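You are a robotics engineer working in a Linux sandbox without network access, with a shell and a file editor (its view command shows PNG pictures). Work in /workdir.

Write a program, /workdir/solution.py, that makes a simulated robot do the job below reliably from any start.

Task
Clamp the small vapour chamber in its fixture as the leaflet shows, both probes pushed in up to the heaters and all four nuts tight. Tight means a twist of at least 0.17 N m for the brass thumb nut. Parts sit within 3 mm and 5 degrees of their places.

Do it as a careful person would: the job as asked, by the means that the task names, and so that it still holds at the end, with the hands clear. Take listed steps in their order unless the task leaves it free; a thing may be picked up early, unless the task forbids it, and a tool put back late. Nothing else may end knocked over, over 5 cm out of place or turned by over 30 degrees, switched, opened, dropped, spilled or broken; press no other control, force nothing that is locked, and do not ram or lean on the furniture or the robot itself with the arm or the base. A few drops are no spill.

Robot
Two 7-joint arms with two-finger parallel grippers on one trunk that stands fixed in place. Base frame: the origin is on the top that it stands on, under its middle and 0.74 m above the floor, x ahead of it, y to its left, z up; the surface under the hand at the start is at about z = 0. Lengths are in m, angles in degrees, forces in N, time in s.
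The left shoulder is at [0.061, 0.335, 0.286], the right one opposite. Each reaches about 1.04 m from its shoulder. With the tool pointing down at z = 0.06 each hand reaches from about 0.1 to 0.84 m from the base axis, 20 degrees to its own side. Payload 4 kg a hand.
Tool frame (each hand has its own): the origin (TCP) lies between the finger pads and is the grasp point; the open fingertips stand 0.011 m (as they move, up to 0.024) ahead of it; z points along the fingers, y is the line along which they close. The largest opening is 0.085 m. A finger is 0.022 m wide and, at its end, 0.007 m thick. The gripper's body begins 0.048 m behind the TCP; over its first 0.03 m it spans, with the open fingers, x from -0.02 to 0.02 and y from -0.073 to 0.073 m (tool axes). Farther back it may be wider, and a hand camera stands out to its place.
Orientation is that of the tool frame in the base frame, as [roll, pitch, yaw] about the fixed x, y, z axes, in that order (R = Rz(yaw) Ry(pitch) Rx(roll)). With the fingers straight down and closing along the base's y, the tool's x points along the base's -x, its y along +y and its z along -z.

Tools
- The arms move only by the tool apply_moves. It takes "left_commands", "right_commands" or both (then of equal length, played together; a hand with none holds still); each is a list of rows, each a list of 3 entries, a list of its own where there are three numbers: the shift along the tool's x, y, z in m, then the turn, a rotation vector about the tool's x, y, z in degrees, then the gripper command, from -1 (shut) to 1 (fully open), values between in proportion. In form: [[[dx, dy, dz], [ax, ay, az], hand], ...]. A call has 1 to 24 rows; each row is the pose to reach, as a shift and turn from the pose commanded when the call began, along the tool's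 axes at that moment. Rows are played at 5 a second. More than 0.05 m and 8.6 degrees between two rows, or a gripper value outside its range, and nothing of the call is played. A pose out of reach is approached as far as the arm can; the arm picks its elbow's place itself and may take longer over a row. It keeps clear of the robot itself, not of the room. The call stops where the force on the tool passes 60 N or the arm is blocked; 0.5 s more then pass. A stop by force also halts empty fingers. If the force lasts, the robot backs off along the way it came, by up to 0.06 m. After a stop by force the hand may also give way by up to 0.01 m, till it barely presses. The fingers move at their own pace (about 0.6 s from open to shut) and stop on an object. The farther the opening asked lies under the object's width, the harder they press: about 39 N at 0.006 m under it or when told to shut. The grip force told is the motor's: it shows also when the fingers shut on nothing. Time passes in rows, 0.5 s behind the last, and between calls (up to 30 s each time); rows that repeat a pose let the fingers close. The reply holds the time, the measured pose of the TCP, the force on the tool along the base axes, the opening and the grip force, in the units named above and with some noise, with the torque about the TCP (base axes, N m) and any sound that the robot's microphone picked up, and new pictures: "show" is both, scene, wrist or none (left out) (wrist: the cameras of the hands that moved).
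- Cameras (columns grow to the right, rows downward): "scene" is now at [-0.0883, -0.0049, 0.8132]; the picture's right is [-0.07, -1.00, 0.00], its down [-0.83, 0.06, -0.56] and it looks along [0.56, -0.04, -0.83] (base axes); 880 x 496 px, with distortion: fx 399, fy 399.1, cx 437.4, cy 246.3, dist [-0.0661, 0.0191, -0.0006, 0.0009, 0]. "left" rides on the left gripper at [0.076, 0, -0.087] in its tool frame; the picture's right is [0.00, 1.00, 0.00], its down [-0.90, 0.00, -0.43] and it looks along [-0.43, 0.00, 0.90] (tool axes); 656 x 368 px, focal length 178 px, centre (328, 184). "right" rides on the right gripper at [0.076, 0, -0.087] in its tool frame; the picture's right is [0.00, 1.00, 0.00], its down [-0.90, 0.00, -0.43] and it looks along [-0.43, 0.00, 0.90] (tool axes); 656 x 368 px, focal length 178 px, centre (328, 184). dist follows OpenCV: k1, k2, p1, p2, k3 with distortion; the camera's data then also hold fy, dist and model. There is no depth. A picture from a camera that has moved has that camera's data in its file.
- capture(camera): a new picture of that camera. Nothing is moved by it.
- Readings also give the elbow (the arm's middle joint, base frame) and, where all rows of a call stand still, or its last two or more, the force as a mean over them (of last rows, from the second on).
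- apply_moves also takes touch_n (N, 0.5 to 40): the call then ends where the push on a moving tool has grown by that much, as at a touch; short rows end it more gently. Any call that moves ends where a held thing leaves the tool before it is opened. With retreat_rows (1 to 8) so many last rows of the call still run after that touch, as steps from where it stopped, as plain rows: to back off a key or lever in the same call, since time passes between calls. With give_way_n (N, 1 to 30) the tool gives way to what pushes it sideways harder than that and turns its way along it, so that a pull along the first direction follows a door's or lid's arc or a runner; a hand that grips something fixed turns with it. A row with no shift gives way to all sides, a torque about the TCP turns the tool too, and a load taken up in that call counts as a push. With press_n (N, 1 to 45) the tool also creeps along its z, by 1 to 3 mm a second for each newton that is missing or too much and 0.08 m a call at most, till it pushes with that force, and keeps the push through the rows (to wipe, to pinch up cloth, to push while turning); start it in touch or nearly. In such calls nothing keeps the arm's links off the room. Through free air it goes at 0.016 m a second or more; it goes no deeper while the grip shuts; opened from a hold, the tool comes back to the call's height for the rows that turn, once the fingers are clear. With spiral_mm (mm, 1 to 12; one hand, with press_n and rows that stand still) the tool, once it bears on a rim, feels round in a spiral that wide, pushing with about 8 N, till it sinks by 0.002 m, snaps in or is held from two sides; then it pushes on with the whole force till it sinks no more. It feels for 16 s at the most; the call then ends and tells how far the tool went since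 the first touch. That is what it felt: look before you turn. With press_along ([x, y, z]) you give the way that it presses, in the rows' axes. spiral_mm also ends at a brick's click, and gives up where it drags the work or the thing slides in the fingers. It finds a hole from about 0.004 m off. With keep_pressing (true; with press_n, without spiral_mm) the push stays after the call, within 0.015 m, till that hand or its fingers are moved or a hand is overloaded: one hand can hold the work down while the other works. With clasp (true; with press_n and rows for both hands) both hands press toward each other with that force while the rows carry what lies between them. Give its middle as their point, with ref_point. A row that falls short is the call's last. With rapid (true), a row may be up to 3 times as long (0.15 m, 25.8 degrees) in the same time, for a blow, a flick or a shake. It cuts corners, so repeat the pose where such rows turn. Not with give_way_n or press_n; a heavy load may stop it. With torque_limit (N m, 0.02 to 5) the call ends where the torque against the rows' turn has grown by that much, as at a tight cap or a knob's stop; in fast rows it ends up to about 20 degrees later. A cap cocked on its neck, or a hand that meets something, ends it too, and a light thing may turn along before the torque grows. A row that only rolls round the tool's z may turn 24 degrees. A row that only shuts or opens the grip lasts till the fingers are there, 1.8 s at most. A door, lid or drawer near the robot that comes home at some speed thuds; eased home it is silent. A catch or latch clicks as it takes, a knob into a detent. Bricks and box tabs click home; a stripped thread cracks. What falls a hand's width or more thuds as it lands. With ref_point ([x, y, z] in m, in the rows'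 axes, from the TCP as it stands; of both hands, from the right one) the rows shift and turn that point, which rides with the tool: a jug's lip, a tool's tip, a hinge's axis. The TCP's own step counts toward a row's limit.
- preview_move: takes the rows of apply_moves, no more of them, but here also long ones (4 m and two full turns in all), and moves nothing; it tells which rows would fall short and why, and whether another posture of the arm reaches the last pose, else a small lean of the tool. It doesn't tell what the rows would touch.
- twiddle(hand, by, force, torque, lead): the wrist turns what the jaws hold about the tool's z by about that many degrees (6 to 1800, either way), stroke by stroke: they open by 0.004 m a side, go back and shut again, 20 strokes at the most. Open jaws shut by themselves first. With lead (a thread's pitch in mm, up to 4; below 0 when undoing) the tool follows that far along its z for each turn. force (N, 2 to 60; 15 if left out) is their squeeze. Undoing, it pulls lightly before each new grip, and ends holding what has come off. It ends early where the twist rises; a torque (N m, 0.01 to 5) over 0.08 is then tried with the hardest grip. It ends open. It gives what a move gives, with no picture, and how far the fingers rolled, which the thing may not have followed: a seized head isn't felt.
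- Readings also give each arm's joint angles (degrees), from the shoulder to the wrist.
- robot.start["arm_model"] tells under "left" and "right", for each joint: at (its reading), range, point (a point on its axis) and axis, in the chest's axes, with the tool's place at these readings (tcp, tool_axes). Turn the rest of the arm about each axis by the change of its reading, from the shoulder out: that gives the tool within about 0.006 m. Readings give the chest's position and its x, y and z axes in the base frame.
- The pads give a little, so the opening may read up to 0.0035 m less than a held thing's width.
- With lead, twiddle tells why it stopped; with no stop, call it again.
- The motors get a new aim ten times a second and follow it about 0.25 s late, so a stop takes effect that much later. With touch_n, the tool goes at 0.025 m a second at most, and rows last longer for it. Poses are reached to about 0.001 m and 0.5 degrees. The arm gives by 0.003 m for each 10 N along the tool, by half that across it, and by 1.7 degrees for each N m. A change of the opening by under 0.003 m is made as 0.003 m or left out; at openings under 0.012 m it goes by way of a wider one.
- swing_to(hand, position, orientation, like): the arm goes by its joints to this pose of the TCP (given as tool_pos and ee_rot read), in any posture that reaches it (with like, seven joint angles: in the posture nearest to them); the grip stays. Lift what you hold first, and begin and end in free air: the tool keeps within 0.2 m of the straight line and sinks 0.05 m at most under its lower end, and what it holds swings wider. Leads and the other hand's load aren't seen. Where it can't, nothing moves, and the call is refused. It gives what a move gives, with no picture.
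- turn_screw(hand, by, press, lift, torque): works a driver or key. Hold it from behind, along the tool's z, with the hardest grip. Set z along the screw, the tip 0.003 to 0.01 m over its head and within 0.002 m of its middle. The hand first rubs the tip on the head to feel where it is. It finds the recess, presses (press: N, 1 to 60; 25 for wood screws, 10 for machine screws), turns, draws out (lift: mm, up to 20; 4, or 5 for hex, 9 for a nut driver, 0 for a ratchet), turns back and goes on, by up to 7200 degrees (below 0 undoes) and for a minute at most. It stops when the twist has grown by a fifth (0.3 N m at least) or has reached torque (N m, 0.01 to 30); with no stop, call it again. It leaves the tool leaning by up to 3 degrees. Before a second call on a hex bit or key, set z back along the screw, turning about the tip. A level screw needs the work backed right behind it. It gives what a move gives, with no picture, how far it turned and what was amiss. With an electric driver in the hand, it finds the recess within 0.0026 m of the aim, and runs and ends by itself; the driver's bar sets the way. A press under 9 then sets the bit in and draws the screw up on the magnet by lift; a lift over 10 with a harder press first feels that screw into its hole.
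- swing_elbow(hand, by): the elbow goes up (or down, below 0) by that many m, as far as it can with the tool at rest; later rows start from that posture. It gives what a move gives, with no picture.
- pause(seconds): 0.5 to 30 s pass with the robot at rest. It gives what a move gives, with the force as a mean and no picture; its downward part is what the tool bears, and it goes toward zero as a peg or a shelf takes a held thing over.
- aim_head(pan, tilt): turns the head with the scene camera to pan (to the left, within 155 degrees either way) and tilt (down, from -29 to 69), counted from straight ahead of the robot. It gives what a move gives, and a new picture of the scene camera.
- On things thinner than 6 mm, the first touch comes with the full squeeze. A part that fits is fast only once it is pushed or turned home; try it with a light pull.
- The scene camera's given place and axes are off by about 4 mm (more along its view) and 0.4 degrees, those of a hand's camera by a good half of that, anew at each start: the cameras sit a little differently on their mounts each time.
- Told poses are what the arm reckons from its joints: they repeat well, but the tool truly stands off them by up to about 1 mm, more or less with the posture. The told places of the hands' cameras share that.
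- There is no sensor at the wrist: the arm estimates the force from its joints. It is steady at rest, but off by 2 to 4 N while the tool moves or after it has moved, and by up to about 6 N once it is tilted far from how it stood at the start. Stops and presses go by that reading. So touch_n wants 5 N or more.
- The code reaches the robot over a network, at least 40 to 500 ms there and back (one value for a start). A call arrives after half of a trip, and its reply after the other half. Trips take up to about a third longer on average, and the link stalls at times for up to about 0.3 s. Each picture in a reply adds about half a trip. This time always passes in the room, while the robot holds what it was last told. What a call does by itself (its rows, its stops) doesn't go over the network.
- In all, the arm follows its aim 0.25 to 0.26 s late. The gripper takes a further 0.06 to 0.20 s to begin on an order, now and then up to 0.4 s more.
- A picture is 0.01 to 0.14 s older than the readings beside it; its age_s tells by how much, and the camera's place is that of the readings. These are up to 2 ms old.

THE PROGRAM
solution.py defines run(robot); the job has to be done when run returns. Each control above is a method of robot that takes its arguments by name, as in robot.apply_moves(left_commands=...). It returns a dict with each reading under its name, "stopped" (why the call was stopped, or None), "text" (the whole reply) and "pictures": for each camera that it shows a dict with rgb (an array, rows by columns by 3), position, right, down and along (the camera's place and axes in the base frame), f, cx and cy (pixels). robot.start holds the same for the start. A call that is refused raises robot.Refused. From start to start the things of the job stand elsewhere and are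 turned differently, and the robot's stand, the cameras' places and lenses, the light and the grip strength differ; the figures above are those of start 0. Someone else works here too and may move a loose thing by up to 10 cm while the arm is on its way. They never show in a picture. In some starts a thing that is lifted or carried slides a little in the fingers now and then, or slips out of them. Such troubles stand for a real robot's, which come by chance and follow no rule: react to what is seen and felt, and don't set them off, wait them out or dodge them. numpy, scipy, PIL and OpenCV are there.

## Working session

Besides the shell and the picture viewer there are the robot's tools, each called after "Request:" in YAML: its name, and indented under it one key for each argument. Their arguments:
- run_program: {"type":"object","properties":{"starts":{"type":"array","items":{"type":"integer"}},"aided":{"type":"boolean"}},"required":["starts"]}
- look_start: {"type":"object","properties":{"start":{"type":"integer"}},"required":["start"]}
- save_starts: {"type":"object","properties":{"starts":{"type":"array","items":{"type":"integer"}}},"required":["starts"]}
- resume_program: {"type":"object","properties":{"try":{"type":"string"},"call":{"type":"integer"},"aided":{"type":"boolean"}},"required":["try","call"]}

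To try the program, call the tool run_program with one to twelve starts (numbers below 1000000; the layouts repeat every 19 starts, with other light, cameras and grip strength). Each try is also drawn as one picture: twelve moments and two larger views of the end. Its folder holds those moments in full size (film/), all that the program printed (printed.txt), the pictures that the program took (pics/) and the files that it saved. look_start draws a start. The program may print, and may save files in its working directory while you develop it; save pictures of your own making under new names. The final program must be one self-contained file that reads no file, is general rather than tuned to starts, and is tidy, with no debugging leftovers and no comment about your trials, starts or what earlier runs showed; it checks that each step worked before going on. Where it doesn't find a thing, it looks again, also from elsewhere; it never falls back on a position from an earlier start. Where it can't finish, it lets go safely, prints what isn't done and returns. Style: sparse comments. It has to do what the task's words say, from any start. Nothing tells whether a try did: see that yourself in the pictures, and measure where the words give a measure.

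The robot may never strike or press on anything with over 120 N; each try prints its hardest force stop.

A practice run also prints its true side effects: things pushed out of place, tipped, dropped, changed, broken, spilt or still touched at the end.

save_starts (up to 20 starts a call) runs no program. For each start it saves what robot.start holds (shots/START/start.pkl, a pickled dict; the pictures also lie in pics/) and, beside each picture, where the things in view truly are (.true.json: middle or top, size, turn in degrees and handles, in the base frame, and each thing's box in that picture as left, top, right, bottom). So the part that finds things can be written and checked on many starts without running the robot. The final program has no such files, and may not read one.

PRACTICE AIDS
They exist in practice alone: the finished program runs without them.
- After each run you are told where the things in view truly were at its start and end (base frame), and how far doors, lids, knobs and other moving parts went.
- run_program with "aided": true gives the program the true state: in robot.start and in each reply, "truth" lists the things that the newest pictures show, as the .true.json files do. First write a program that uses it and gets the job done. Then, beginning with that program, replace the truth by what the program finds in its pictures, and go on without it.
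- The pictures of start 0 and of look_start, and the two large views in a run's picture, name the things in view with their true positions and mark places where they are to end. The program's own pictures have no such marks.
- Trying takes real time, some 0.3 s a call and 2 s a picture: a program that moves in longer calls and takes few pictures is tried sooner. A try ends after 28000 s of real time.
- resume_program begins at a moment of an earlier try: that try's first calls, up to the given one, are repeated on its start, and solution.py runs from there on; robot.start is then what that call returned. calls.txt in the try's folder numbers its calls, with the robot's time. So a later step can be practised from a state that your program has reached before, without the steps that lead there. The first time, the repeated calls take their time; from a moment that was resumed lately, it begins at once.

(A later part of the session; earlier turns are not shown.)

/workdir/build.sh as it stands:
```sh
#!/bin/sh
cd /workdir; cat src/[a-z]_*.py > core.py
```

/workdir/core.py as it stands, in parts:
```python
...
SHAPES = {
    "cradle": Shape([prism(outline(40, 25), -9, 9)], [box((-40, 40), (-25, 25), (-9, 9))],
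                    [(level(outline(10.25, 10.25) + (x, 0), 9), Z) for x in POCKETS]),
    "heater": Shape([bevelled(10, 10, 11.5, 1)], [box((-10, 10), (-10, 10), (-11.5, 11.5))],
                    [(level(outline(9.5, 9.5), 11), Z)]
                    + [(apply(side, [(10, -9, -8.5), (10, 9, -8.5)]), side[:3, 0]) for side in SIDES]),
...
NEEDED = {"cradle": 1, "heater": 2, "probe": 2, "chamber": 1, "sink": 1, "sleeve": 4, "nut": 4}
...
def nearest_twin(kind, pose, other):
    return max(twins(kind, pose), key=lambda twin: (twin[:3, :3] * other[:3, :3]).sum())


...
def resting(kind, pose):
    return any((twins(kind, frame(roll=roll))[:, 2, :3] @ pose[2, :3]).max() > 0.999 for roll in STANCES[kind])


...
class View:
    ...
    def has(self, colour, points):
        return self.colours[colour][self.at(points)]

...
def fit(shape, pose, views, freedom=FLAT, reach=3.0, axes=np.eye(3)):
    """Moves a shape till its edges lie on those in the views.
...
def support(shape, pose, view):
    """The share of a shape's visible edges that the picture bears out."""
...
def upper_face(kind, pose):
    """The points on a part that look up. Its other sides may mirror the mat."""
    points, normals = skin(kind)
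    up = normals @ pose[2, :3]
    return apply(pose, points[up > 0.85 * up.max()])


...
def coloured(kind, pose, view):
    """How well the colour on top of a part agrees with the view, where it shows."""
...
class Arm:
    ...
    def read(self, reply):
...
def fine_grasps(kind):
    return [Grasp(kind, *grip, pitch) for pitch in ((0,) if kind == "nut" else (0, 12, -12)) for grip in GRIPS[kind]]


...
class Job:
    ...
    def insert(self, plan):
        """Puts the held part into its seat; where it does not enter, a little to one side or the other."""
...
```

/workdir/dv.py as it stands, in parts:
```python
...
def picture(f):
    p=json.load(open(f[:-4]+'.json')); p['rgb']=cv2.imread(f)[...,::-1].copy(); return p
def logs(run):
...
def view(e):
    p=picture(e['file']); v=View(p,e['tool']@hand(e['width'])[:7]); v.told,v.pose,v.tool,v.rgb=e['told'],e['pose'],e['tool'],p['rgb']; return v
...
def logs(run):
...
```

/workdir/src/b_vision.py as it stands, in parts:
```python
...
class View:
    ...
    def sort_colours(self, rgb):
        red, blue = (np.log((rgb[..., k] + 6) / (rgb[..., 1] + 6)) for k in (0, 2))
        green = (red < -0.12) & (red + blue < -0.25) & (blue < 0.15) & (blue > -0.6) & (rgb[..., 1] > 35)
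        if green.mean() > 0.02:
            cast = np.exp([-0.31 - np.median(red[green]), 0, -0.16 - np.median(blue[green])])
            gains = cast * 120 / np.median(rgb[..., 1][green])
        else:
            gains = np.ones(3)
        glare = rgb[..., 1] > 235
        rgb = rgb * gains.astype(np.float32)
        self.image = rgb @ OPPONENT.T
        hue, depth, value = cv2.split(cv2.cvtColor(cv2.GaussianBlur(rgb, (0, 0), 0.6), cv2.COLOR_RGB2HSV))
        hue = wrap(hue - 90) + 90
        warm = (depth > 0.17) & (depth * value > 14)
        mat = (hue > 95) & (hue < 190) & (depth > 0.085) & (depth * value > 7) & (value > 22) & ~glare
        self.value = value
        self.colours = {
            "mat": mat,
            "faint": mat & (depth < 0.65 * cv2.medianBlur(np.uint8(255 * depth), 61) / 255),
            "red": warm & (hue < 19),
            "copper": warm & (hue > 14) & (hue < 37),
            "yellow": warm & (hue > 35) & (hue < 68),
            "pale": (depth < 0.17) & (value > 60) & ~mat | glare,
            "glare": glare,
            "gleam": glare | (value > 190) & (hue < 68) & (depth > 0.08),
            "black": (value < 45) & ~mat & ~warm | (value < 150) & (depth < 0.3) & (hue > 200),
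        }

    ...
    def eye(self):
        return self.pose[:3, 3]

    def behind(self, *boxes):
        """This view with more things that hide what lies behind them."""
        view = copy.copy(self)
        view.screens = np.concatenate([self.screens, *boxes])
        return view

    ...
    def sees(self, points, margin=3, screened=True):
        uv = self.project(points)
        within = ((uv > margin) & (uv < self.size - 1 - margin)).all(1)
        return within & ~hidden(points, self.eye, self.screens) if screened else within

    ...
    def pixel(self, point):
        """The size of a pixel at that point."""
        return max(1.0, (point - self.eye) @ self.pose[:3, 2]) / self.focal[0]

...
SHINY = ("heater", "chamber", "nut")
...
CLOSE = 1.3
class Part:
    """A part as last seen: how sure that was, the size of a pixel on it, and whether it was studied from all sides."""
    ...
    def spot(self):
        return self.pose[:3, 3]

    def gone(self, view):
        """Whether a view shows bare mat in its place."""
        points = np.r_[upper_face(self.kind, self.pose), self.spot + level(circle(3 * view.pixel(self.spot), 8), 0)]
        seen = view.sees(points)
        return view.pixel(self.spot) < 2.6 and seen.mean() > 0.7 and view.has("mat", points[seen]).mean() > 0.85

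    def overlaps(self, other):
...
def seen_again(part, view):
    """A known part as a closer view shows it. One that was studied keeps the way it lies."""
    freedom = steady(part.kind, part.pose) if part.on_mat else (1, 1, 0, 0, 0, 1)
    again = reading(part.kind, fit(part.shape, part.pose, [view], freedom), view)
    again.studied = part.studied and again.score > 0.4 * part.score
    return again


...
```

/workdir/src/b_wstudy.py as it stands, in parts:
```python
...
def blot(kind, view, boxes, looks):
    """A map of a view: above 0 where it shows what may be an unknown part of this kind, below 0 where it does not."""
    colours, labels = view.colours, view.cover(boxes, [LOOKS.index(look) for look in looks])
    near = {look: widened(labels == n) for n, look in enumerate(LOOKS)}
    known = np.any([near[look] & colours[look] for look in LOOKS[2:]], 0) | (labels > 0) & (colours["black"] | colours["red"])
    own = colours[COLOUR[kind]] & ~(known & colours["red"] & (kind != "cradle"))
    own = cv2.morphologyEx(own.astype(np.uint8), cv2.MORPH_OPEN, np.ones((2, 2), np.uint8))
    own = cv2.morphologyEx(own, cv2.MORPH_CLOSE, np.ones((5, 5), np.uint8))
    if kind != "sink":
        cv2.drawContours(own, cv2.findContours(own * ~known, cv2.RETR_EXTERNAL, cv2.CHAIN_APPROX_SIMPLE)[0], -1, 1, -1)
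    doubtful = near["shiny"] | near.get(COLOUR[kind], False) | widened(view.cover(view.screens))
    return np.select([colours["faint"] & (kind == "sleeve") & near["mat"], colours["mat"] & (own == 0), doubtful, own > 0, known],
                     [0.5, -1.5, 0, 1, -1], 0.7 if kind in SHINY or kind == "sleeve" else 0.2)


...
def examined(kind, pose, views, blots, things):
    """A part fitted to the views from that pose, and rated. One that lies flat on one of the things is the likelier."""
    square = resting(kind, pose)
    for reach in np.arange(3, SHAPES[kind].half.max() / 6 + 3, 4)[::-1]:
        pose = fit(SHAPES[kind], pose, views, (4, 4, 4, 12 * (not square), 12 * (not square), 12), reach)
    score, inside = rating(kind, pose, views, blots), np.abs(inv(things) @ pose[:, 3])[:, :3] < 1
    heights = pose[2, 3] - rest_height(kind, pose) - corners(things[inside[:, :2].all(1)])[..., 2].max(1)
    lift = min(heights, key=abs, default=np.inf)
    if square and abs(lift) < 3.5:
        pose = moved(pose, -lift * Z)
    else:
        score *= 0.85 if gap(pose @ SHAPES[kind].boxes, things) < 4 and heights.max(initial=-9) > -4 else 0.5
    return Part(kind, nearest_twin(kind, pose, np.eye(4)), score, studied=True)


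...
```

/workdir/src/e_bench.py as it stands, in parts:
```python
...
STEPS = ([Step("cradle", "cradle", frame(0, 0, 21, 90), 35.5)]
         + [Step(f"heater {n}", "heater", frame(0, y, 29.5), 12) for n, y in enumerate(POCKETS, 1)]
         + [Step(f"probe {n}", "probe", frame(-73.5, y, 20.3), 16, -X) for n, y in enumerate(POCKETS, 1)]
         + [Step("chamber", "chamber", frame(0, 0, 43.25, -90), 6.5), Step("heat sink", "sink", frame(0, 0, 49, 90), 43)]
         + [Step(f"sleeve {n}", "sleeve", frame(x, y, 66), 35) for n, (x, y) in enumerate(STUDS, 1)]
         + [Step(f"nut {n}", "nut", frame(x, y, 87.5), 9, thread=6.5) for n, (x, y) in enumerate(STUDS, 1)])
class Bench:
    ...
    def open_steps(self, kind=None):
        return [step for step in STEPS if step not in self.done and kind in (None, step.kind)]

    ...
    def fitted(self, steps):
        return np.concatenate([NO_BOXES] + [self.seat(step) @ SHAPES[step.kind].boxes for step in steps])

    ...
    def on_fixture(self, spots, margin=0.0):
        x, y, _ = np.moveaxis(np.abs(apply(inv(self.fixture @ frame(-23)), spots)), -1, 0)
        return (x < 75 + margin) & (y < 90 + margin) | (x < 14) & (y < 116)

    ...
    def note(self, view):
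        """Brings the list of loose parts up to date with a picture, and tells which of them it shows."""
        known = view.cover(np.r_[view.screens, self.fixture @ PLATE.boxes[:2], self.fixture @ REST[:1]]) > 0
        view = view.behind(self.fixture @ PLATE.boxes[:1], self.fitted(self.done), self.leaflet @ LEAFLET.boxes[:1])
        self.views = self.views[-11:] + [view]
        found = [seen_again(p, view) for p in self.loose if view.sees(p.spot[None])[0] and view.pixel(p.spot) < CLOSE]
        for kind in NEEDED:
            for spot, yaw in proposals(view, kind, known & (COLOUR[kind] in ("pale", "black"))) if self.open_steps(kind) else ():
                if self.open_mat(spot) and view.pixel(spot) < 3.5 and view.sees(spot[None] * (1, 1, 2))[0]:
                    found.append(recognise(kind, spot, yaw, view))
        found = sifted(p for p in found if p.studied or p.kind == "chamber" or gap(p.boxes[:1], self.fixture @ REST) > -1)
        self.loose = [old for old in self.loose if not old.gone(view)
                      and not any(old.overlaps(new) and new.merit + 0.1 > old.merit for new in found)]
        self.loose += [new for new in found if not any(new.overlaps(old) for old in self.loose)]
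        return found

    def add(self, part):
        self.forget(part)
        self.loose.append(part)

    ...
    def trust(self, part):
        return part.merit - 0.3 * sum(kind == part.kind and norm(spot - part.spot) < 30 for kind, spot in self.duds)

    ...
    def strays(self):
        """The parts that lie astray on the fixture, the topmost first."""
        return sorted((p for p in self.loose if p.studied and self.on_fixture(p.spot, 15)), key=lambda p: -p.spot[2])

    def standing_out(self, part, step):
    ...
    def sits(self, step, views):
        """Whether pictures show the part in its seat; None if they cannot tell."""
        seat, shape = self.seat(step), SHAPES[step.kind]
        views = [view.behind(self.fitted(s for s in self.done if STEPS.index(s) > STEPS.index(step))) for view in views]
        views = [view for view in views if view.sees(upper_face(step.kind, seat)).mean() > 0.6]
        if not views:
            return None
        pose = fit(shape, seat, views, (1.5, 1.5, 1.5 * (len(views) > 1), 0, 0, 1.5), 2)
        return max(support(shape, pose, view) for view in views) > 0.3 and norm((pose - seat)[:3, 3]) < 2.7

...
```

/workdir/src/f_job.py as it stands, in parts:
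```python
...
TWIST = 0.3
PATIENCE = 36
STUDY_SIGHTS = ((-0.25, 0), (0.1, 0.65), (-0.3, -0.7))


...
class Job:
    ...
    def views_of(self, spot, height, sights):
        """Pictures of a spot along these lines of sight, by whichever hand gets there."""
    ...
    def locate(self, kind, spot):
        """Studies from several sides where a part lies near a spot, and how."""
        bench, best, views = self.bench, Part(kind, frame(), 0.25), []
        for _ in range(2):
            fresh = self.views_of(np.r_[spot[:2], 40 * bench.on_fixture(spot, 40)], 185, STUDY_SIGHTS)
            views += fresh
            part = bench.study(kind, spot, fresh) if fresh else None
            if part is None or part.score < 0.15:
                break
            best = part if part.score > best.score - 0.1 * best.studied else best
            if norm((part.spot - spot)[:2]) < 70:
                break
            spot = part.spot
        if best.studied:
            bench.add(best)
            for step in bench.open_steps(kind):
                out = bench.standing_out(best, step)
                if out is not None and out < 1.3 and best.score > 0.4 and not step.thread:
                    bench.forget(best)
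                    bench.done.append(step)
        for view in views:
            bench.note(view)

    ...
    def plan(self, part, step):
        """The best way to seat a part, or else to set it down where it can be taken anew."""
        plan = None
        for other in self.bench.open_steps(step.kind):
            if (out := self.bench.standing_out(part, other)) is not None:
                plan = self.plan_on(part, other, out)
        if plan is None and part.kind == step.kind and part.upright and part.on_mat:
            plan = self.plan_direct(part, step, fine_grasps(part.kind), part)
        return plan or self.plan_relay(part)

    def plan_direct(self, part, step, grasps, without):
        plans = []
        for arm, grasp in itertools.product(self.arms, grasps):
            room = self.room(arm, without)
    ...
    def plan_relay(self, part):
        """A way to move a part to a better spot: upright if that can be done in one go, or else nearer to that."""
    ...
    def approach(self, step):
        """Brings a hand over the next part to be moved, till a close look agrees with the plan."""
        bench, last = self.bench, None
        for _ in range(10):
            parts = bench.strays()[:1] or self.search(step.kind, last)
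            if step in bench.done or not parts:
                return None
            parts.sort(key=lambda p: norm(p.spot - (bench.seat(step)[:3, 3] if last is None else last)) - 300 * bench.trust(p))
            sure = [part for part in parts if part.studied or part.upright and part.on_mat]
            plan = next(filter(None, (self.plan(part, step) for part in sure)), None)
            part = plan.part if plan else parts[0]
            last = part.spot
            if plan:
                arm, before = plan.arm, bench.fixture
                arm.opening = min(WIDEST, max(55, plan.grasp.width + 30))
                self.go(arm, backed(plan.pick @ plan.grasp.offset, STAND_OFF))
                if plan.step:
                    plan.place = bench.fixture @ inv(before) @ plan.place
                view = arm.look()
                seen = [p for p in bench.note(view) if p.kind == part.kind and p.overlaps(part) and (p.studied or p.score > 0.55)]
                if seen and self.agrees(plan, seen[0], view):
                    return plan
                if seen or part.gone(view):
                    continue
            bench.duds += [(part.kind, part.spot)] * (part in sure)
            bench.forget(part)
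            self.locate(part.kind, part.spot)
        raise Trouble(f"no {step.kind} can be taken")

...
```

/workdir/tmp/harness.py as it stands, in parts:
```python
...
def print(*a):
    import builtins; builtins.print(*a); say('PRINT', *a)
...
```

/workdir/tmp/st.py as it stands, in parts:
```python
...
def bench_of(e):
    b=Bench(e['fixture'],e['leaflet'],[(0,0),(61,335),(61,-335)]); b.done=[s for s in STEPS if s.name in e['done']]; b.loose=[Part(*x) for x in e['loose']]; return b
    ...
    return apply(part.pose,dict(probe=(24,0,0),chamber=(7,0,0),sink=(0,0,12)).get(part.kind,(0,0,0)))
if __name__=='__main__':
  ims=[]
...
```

View /workdir/tmp/a.png

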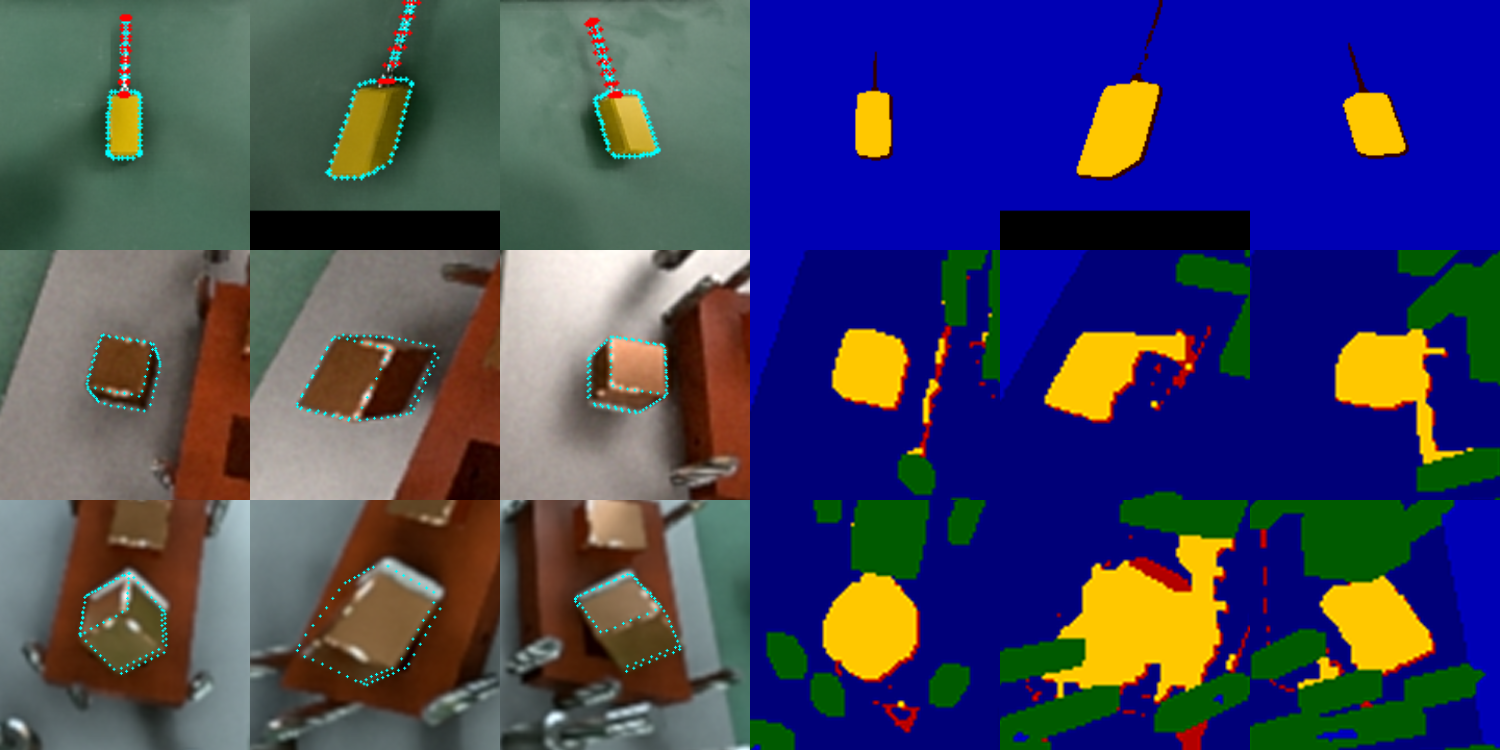

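```bash
cd /workdir && python3 - <<'E'
def sub(f,a,b):
    s=open(f).read(); assert s.count(a)==1,(f,a,s.count(a)); open(f,'w').write(s.replace(a,b))
s='src/b_wstudy.py'
sub(s,'''    square = resting(kind, pose)
''','''    pose, square = nearest_twin(kind, pose, np.eye(4)), resting(kind, pose)
''')
sub(s,"Part(kind, nearest_twin(kind, pose, np.eye(4)), score, studied=True)","Part(kind, pose, score, studied=True)")
sub(s,'''    return np.select([colours["faint"] & (kind == "sleeve") & near["mat"], colours["mat"] & (own == 0), doubtful, own > 0, known],
                     [0.5, -1.5, 0, 1, -1], 0.7 if kind in SHINY or kind == "sleeve" else 0.2)
''','''    picture = np.select([colours["mat"] & (own == 0), doubtful, own > 0, known], [-1.5, 0, 1, -1], 0.7 if kind in (*SHINY, "sleeve") else 0.2)
    if kind == "sleeve":
        # Its side takes on the green of the mat, and on the grey plate only its brightness tells.
        depth, value = (channel / (cv2.medianBlur(np.uint8(channel.clip(0, 255)), 61) + 1.0) for channel in (255 * view.depth, view.value))
        picture[colours["mat"] & near["mat"] & (depth < 0.65)] = 0.5
        picture[colours["pale"] & near["pale"] & ~near["shiny"] & (value > 1.15)] = 1
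    return picture
''')
sub('src/b_vision.py','''            "faint": mat & (depth < 0.65 * cv2.medianBlur(np.uint8(255 * depth), 61) / 255),
''','')
sub('src/b_vision.py','''        self.value = value
''','''        self.depth, self.value = depth, value
''')
j='src/f_job.py'
sub(j,'''            fresh = self.views_of(np.r_[spot[:2], 40 * bench.on_fixture(spot, 40)], 185, STUDY_SIGHTS)
''','''            fresh = self.views_of(np.r_[spot[:2], 40 * bench.on_fixture(spot, 40)], 170 + norm(SHAPES[kind].half), STUDY_SIGHTS)
''')
sub(j,'''        if best.studied:
            bench.add(best)
''','''        if best.studied:
            bench.add(best)
            if best.score > 0.45:
                bench.duds = [(other, where) for other, where in bench.duds if norm(where - best.spot) > 30]
''')
sub(j,'''        if plan is None and part.kind == step.kind and part.upright and part.on_mat:
            plan = self.plan_direct(part, step, fine_grasps(part.kind), part)
        return plan or self.plan_relay(part)
''','''        if plan is None and part.kind == step.kind and part.upright and part.on_mat:
            plan = self.plan_direct(part, step, fine_grasps(part.kind), part)
        if plan and plan.cost < DETOUR + 6:
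            return plan
        relay = self.plan_relay(part)
        return relay if plan is None or relay and relay.cost + DETOUR / 2 < plan.cost else plan
''')
sub(j,'''PATIENCE = 36
''','''PATIENCE = 36
DETOUR = 10
''')
sub(j,'''                seen = [p for p in bench.note(view) if p.kind == part.kind and p.overlaps(part) and (p.studied or p.score > 0.55)]
''','''                seen = [p for p in bench.note(view) if p.kind == part.kind and p.overlaps(part) and p.sure]
                if part.studied and bench.on_fixture(part.spot, 25) and not part.gone(view):
                    seen = [part]
''')
e='src/e_bench.py'
sub(e,'''        return sorted((p for p in self.loose if p.studied and self.on_fixture(p.spot, 15)), key=lambda p: -p.spot[2])
''','''        parts = [p for p in self.loose if p.studied and self.on_fixture(p.spot, 15) and self.trust(p) > 0]
        return sorted(parts, key=lambda p: -p.spot[2])
''')
sub(e,'''        views = [view.behind(self.fitted(s for s in self.done if STEPS.index(s) > STEPS.index(step))) for view in views]
''','''        later = self.fitted(s for s in self.done if STEPS.index(s) > STEPS.index(step))
        views = [view.behind(later, *(part.boxes for part in self.strays())) for view in views]
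''')
sub(e,'''        found = [seen_again(p, view) for p in self.loose if view.sees(p.spot[None])[0] and view.pixel(p.spot) < CLOSE]
''','''        found = [seen_again(p, view) for p in self.loose
                 if view.sees(p.spot[None])[0] and view.pixel(p.spot) < CLOSE and not self.on_fixture(p.spot, 15)]
''')
E
sh build.sh; OMP_NUM_THREADS=1 timeout 570 python3 tmp/st2.py 018_start6:388,488,453,1175,1194,1260,1269,1449,1330,1356 016_start0 016_start18 016_start4 016_start6 017_start6; W=150 ./tr.sh 018_start2 693 716; W=150 ./tr.sh 018_start2 1100 1150 | grep -v twiddle
```

```text
016_18:79 heater s0.90 F[ 89. 197.  10.] t90 BAD 2s
1 bad of 39
 693 1021.8 study sleeve [397.4  73.3  69.6] F[28. 61. 65.]t1 s0.07 TRUTH [-29.  61.  66.]t0 cpu6
 702 1035.5 sits probe 2 False 
 702 1035.5 audit  -> None 
 702 1035.5 plan <L c7.9 sleeve[ 253.6 -327.1   13. ] y0 t0 s0.96 p0.9 w16 t0,0 sleeve 2> 
 711 1045.6 take w15.9 held [-0.3  0.   0.5  0.   0.   0. ] j[ 64.  71. -35.  41.  34.  75.  33.] 
 716 1055.9   . apply_moves INJECTED hover: left the tool {'stops so far': '13, the hardest at 80 N'} [0.3974, -0.0514, 0.1265] [0.6, -0.3, -1.2] [-0.
1106 2103.4 take w24.3 held [ 0.3  0.  -0.   0.   0.   0. ] j[ 65.  61.  -4.  58.   4.  61. -54.] 
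1108 2108.1   . apply_moves INJECTED route: left the tool {'stops so far': '13, the hardest at 80 N'} [0.3416, -0.1564, 0.0429] [-0.5, 0.1, -2.6] [-0.
1108 2108.1 TROUBLE in go the part has slipped out of the fingers
1108 2108.1 PRINT Trying again: the part has slipped out of the fingers.
1120 2118.6 study nut [ 341.3 -156.3   21.9] F[ -31. -207.    8.]t0 s0.89 TRUTH [ 28. -63.  88.]t0 [ -30. -207.    9.]t0 
1120 2118.6 plan <R c4.5 nut[ 338.5 -196.5    9. ] y6 t0 s0.91 p1.0S w25 t0,0 nut 4> 
1136 2144.2 take w24.3 held [-0.6  0.   0.2  0.   0.   0. ] j[ 27.  32.   2. 132.  -5.  16. -44.] 
1138 2150.4   . apply_moves INJECTED end: left the tool {'heard': 'thud', 'stops so far': '13, the hardest at 80 N'} [0.341, -0.052, 0.1283] [-1.8, -0
1138 2150.4 TROUBLE in go the part has slipped out of the fingers
1138 2150.4 PRINT Trying again: the part has slipped out of the fingers.
1150 2160.8 study nut [341.6 -52.  107.5] F[-29. -62.  89.]t0 s0.07 TRUTH [-28.  62.  87.]t0 [ 28. -62.  87.]t0 [28. 62. 87.]t0 
```

```bash
cd /workdir && sed -i 's/        return max(support(shape, pose, view) for view in views) > 0.3 and norm((pose - seat)\[:3, 3\]) < 2.7/        return bool(max(support(shape, pose, view) for view in views) > 0.3 and norm((pose - seat)[:3, 3]) < 2.7)/' src/e_bench.py && sh build.sh && cat > tmp/sits.py <<'E'
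import sys; sys.path.insert(0,"/workdir"); sys.path.insert(0,"/workdir/tmp")
from st import *
from multiprocessing import Pool
def measure(b,step,views):
    seat,shape=b.seat(step),SHAPES[step.kind]
    later=b.fitted(s for s in b.done if STEPS.index(s)>STEPS.index(step))
    views=[v.behind(later) for v in views]; views=[v for v in views if v.sees(upper_face(step.kind,seat)).mean()>.6]
    if not views: return None
    pose=fit(shape,seat,views,(1.5,1.5,1.5*(len(views)>1),0,0,1.5),2)
    return np.round([max(support(shape,pose,v) for v in views),max(coloured(step.kind,pose,v) for v in views),norm((pose-seat)[:3,3]),len(views)],2)
def one(run):
    L=[e for e in logs(run) if e['file']]; out=[]
    groups=[[e for e in g] for k,g in itertools.groupby(L,lambda e:'audit' in e['tag'] and 'locate' not in e['tag']) if k]+[[e] for e in L if e['tag'].startswith('do/')]
    for es in groups:
        es=es[:3]; b=bench_of(es[-1]); vs=[view(e) for e in es]; single=es[0]['tag'].startswith('do/')
        if single:
            st=[s for s in STEPS if s.name==es[0]['plan']['step']]
            tests=[(s,True) for s in st]
        else:
            nxt=b.open_steps()[:2]
            tests=[(s,True) for s in b.done]+[(s,False) for s in nxt if s.kind==nxt[0].kind]
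        for s,want in tests:
            m=measure(b,s,vs); out.append((s.kind,single,want,b.sits(s,vs),m,f'{run}:{es[-1]["n"]} {s.name}'))
    return out
if __name__=='__main__':
    with Pool(2) as p: R=sum(p.map(one,sys.argv[1:]),[])
    for kind in NEEDED:
        for single,want in ((1,1),(0,1),(0,0)):
            r=[x for x in R if x[0]==kind and x[1]==single and x[2]==want and x[4] is not None]
            if r:
                M=np.array([x[4] for x in r]); print(kind,'single' if single else 'audit','seated' if want else 'empty',len(r),'min',M.min(0)[:3],'med',np.median(M,0)[:3],'max',M.max(0)[:3],'wrong',[(x[5],x[4].tolist()) for x in r if x[3]!=bool(want)][:3],sum(x[3]!=bool(want) for x in r))
E
OMP_NUM_THREADS=1 python3 tmp/sits.py 018_start2 018_start6 018_start7 018_start5 018_start11 017_start6 016_start0 016_start4 016_start18 | cut -c1-260
```

```text
cradle single seated 7 min [0.81 1.   0.08] med [0.85 1.   0.27] max [0.93 1.   0.93] wrong [] 0
cradle audit seated 9 min [0.84 1.   0.45] med [0.87 1.   1.54] max [0.94 1.   2.06] wrong [] 0
cradle audit empty 1 min [0.1  0.   0.68] med [0.1  0.   0.68] max [0.1  0.   0.68] wrong [] 0
heater single seated 9 min [0.53 1.   0.03] med [0.59 1.   0.65] max [0.63 1.   1.25] wrong [] 0
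heater audit seated 14 min [0.54 1.   0.48] med [0.6  1.   1.14] max [0.66 1.   1.51] wrong [] 0
heater audit empty 14 min [0.32 0.37 1.32] med [0.69 0.78 3.12] max [0.8  1.   5.73] wrong [('018_start6:140 heater 1', [0.45, 0.8, 1.88, 3.0]), ('018_start6:140 heater 2', [0.32, 0.69, 1.32, 3.0]), ('018_start6:262 heater 2', [0.73, 0.75, 2.47, 3.0])] 5
probe single seated 8 min [0.53 1.   0.28] med [0.65 1.   0.73] max [0.67 1.   2.59] wrong [] 0
probe audit seated 32 min [0.64 1.   0.73] med [0.82 1.   1.54] max [0.96 1.   2.92] wrong [('018_start2:702 probe 2', [0.92, 1.0, 2.92, 3.0]), ('018_start7:345 probe 2', [0.72, 1.0, 2.75, 3.0]), ('018_start7:432 probe 2', [0.84, 1.0, 2.75, 3.0])] 3
probe audit empty 6 min [0.04 0.   0.32] med [0.07 0.   0.96] max [0.16 0.   1.7 ] wrong [] 0
chamber single seated 3 min [0.5  1.   0.45] med [0.56 1.   0.73] max [0.57 1.   1.35] wrong [] 0
chamber audit seated 3 min [0.8  1.   2.64] med [0.81 1.   2.66] max [0.81 1.   3.03] wrong [('018_start2:575 chamber', [0.81, 1.0, 3.03, 3.0])] 1
chamber audit empty 1 min [0.28 1.   0.5 ] med [0.28 1.   0.5 ] max [0.28 1.   0.5 ] wrong [] 0
sink single seated 3 min [0.69 1.   0.16] med [0.75 1.   0.46] max [0.81 1.   0.99] wrong [] 0
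sink audit seated 11 min [0.85 1.   0.82] med [0.91 1.   1.46] max [0.96 1.   2.22] wrong [] 0
sink audit empty 3 min [0.35 0.   2.25] med [0.35 0.05 2.78] max [0.4  0.19 4.42] wrong [('018_start2:241 heat sink', [0.4, 0.0, 2.25, 3.0])] 1
sleeve single seated 9 min [0.73 1.   0.18] med [0.83 1.   0.52] max [0.88 1.   1.2 ] wrong [] 0
sleeve audit seated 15 min [0.77 1.   0.37] med [0.82 1.   0.68] max [0.87 1.   1.3 ] wrong [] 0
sleeve audit empty 12 min [0.19 0.33 0.48] med [0.28 0.5  1.3 ] max [0.35 1.   3.7 ] wrong [('018_start2:743 sleeve 4', [0.35, 0.58, 1.43, 2.0]), ('018_start6:1203 sleeve 1', [0.31, 1.0, 0.48, 3.0]), ('018_start6:1278 sleeve 3', [0.32, 0.42, 1.47, 3.0])] 3
nut single seated 19 min [0.72 1.   0.03] med [0.77 1.   0.4 ] max [0.84 1.   0.97] wrong [] 0
nut audit seated 11 min [0.77 1.   0.24] med [0.8  1.   0.63] max [0.88 1.   1.03] wrong [] 0
nut audit empty 7 min [0.13 0.   0.36] med [0.17 0.   1.59] max [0.32 0.42 2.01] wrong [('018_start2:948 nut 2', [0.32, 0.17, 1.66, 3.0])] 1
```

```bash
cd /workdir && python3 - <<'E'
t=open('tmp/sits.py').read()
t=t.replace("max(coloured(step.kind,pose,v) for v in views)","np.mean([((v.has('copper',upper_face('heater',seat))|v.has('gleam',upper_face('heater',seat))|v.has('yellow',upper_face('heater',seat)))&~v.has('red',upper_face('heater',seat))).mean() if step.kind=='heater' else coloured(step.kind,pose,v) for v in views])")
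t=t.replace("for kind in NEEDED:","for kind in ('heater',):")
t=t.replace("M=np.array([x[4] for x in r]);","M=np.array([x[4] for x in r]); print(np.sort(M[:,1]));")
open('tmp/sits2.py','w').write(t)
E
OMP_NUM_THREADS=1 python3 tmp/sits2.py 018_start2 018_start6 018_start7 018_start5 018_start11 018_start10 017_start6 016_start0 016_start4 016_start18 016_start6| cut -c1-130
```

```text
[1. 1. 1. 1. 1. 1. 1. 1. 1. 1. 1. 1.]
heater single seated 12 min [0.53 1.   0.03] med [0.59 1.   0.69] max [0.63 1.   1.25] wrong [] 0
[0.67 0.68 0.68 0.87 0.88 0.91 0.91 0.93 1.   1.   1.   1.   1.   1.  ]
heater audit seated 14 min [0.54 0.67 0.48] med [0.6  0.92 1.14] max [0.66 1.   1.51] wrong [] 0
[0.   0.   0.   0.   0.   0.   0.01 0.01 0.03 0.03 0.04 0.04 0.04 0.07]
heater audit empty 14 min [0.32 0.   1.32] med [0.69 0.01 3.12] max [0.8  0.07 5.73] wrong [('018_start6:140 heater 1', [0.45, 0.0
```

```bash
cd /workdir && python3 - <<'E'
def sub(f,a,b):
    s=open(f).read(); assert s.count(a)==1,(f,a,s.count(a)); open(f,'w').write(s.replace(a,b))
sub('src/e_bench.py','''        return bool(max(support(shape, pose, view) for view in views) > 0.3 and norm((pose - seat)[:3, 3]) < 2.7)
''','''        edges = max(support(shape, pose, view) for view in views)
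        colour = np.mean([coloured(step.kind, pose, view) for view in views])
        cradle = np.mean([view.has("red", upper_face(step.kind, pose)).mean() for view in views]) > 0.7
        return bool(edges > (0.5 if step.kind == "sleeve" else 0.3) and colour > 0.55 and norm((pose - seat)[:3, 3]) < 3.8
                    and not (cradle and step.kind == "heater"))
''')
E
sh build.sh; OMP_NUM_THREADS=1 python3 tmp/sits.py 018_start2 018_start6 018_start7 018_start5 018_start11 018_start10 017_start6 016_start0 016_start4 016_start18 016_start6 | grep -v "wrong \[\] 0" | cut -c1-260; cat tmp/mock.py
```

```text
import sys; sys.path.insert(0,'/workdir')
from dv import *
import core, time
def layout(n):
    f=f'/workdir/tmp/lay{n}.pkl'
    if os.path.exists(f): return pickle.load(open(f,'rb'))
    best=None; parts={}
    for k in (n,n+19,n+38):
        s=pickle.load(open(f'/workdir/shots/{k}/start.pkl','rb')); v=View(s['pictures']['scene'])
        poses,sure=find_fixture(v); L=[find_leaflet(v,p) for p in poses]; i=int(L[1][1]>L[0][1])
        if best is None or sure>best[0]: best=(sure,poses[i],L[i][0])
        for g in glob.glob(f'/workdir/shots/{k}/pics/*.true.json'):
            t=json.load(open(g)); t=t if isinstance(t,list) else t.get('things',t)
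            for kind,P,_ in truths(dict(truth=t)):
                if kind in NEEDED: parts[(kind,tuple(np.round(P[:2,3]/25)))]=(kind,P)
    out=[]
    for kind,P in parts.values():
        if all(distance(P,Q)>15 for _,Q in out): out.append((kind,at_height(P,SHAPES[kind].half[2]) if kind!='chamber' else P))
    r=(best[1],best[2],out); pickle.dump(r,open(f,'wb')); return r
class Fake:
    class Refused(Exception): pass
    def __init__(s,n):
        s.start=pickle.load(open(f'/workdir/shots/{n}/start.pkl','rb')); s.state=dict(s.start); s.t=0; s.job=None; s.path=[]
        s.P={d:Arm(s,d).pose for d in ('left','right')}
    def reply(s,d):
        P=s.P[d]; arm=s.job.arms[d=='right']
        s.state.update({d+'_tool_pos':P[:3,3]/1e3,d+'_ee_rot':Rotation.from_matrix(P[:3,:3]).as_euler('xyz',degrees=True),'stopped':None,'text':'rose to the torque',
          d+'_joint angles':[0,20,0,90,0,60,arm.sign*(180-arm.roll(P))]}); return dict(s.state)
    def apply_moves(s,**k):
        d='left' if 'left_commands' in k else 'right'; P0=s.P[d]; last=P0
        for sh,tu,g in k[d+'_commands']:
            P=P0@moved(np.eye(4),np.multiply(sh,1e3),tu); assert norm((P-last)[:3,3])<50.01 and norm(turn_between(P,last))<8.6,(norm((P-last)[:3,3]),norm(turn_between(P,last)))
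            last=P; s.t+=.2; s.path.append((d,P,s.job.arms[d=='right'].holding))
        s.P[d]=last; s.t+=.7; w=(g+1)*42.5; s.state[d+'_gripper_width']=(w if w>1 else s.plan.grasp.width)/1e3; return s.reply(d)
    def preview_move(s,**k): return {}
    def twiddle(s,hand,**k): s.state[hand+'_gripper_width']=.033; return s.reply(hand)
    def swing_to(s,hand,position,orientation,like): print('SWING'); s.P[hand]=frame(*np.multiply(position,1e3),*orientation[::-1]); return s.reply(hand)
class Dummy:
    def sees(s,p): return np.ones(len(p),bool)
    def has(s,c,p): return np.ones(len(p),bool)
def look(arm): d=Dummy(); d.tool=arm.pose; return d
Arm.look=look; Bench.note=lambda s,v:list(s.loose); Bench.sits=lambda *a:True; Job.check_hold=lambda *a:None; core.fit=lambda shape,pose,*a,**k:pose; Part.gone=lambda *a:False
Job.locate=lambda s,kind,spot:print('LOCATE',kind,spot)
take=Job.take
def t2(s,plan):
    s.robot.plan=plan
    if not plan.step or plan.cost>22 or VERBOSE: print('  ',plan.part.kind,plan.part.spot[:2].round(),plan.arm.side,'cost %.1f'%plan.cost,'tilt',slant(plan.pick@plan.grasp.offset).round(),slant(plan.place@plan.grasp.offset).round(),'w',plan.grasp.width,'to',plan.step.name if plan.step else plan.place[:3,3].round(),'rows',len(plan.route))
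    take(s,plan)
Job.take=t2; VERBOSE=0
def make(n):
    F,Lf,parts=layout(n); r=Fake(n); j=Job(r); r.job=j
    for arm in j.arms: arm.move(at_height(arm.aim,SAFE_HEIGHT))
    for arm in j.arms: j.go(arm,arm.home)
    j.park(); j.bench=Bench(F,Lf); j.bench.views=[Dummy()]; j.bench.loose=[Part(k,P) for k,P in parts]
    return j
if __name__=='__main__':
  for n in map(int,sys.argv[1:]):
    t=time.process_time(); j=make(n); print('layout',n,len(j.bench.loose))
    try:
        for arm in j.arms:
            vs=[]
            for h in (300,220,220): vs.append(j.look_at(arm,apply(j.bench.fixture,-23*X),h,unlike=vs))
        j.build(); print('   audit views',len(j.views_of(apply(j.bench.fixture, (-23, 0, 40)), 200, STUDY_SIGHTS))); j.park()
    except Trouble as e: print('FAILED',e)
    print('   robot',round(j.robot.t),'cpu',round(time.process_time()-t)); pickle.dump((j.robot.path,j.bench.fixture,j.bench.leaflet),open(f'/workdir/tmp/path{n}.pkl','wb'))
```

```bash
cd /workdir && ls && wc -l src/*.py && cat build.sh mk.sh
```

```text
build.sh
core.py
dv.py
ex1.py
ex2.py
ex3.py
lib0.py
mk.sh
pics
runs
shots
solution.py
src
start0
tmp
tr.sh
vw.py
  279 src/a_geometry.py
  461 src/b_vision.py
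  168 src/b_wstudy.py
  209 src/c_motion.py
  171 src/d_plan.py
  147 src/e_bench.py
  541 src/f_job.py
 1976 total
#!/bin/sh
cd /workdir; cat src/[a-z]_*.py > core.py
#!/bin/sh
# dev build: core + harness
cd /workdir; sh build.sh; cat core.py tmp/harness.py $1 > solution.py; python3 -c "import solution"
```

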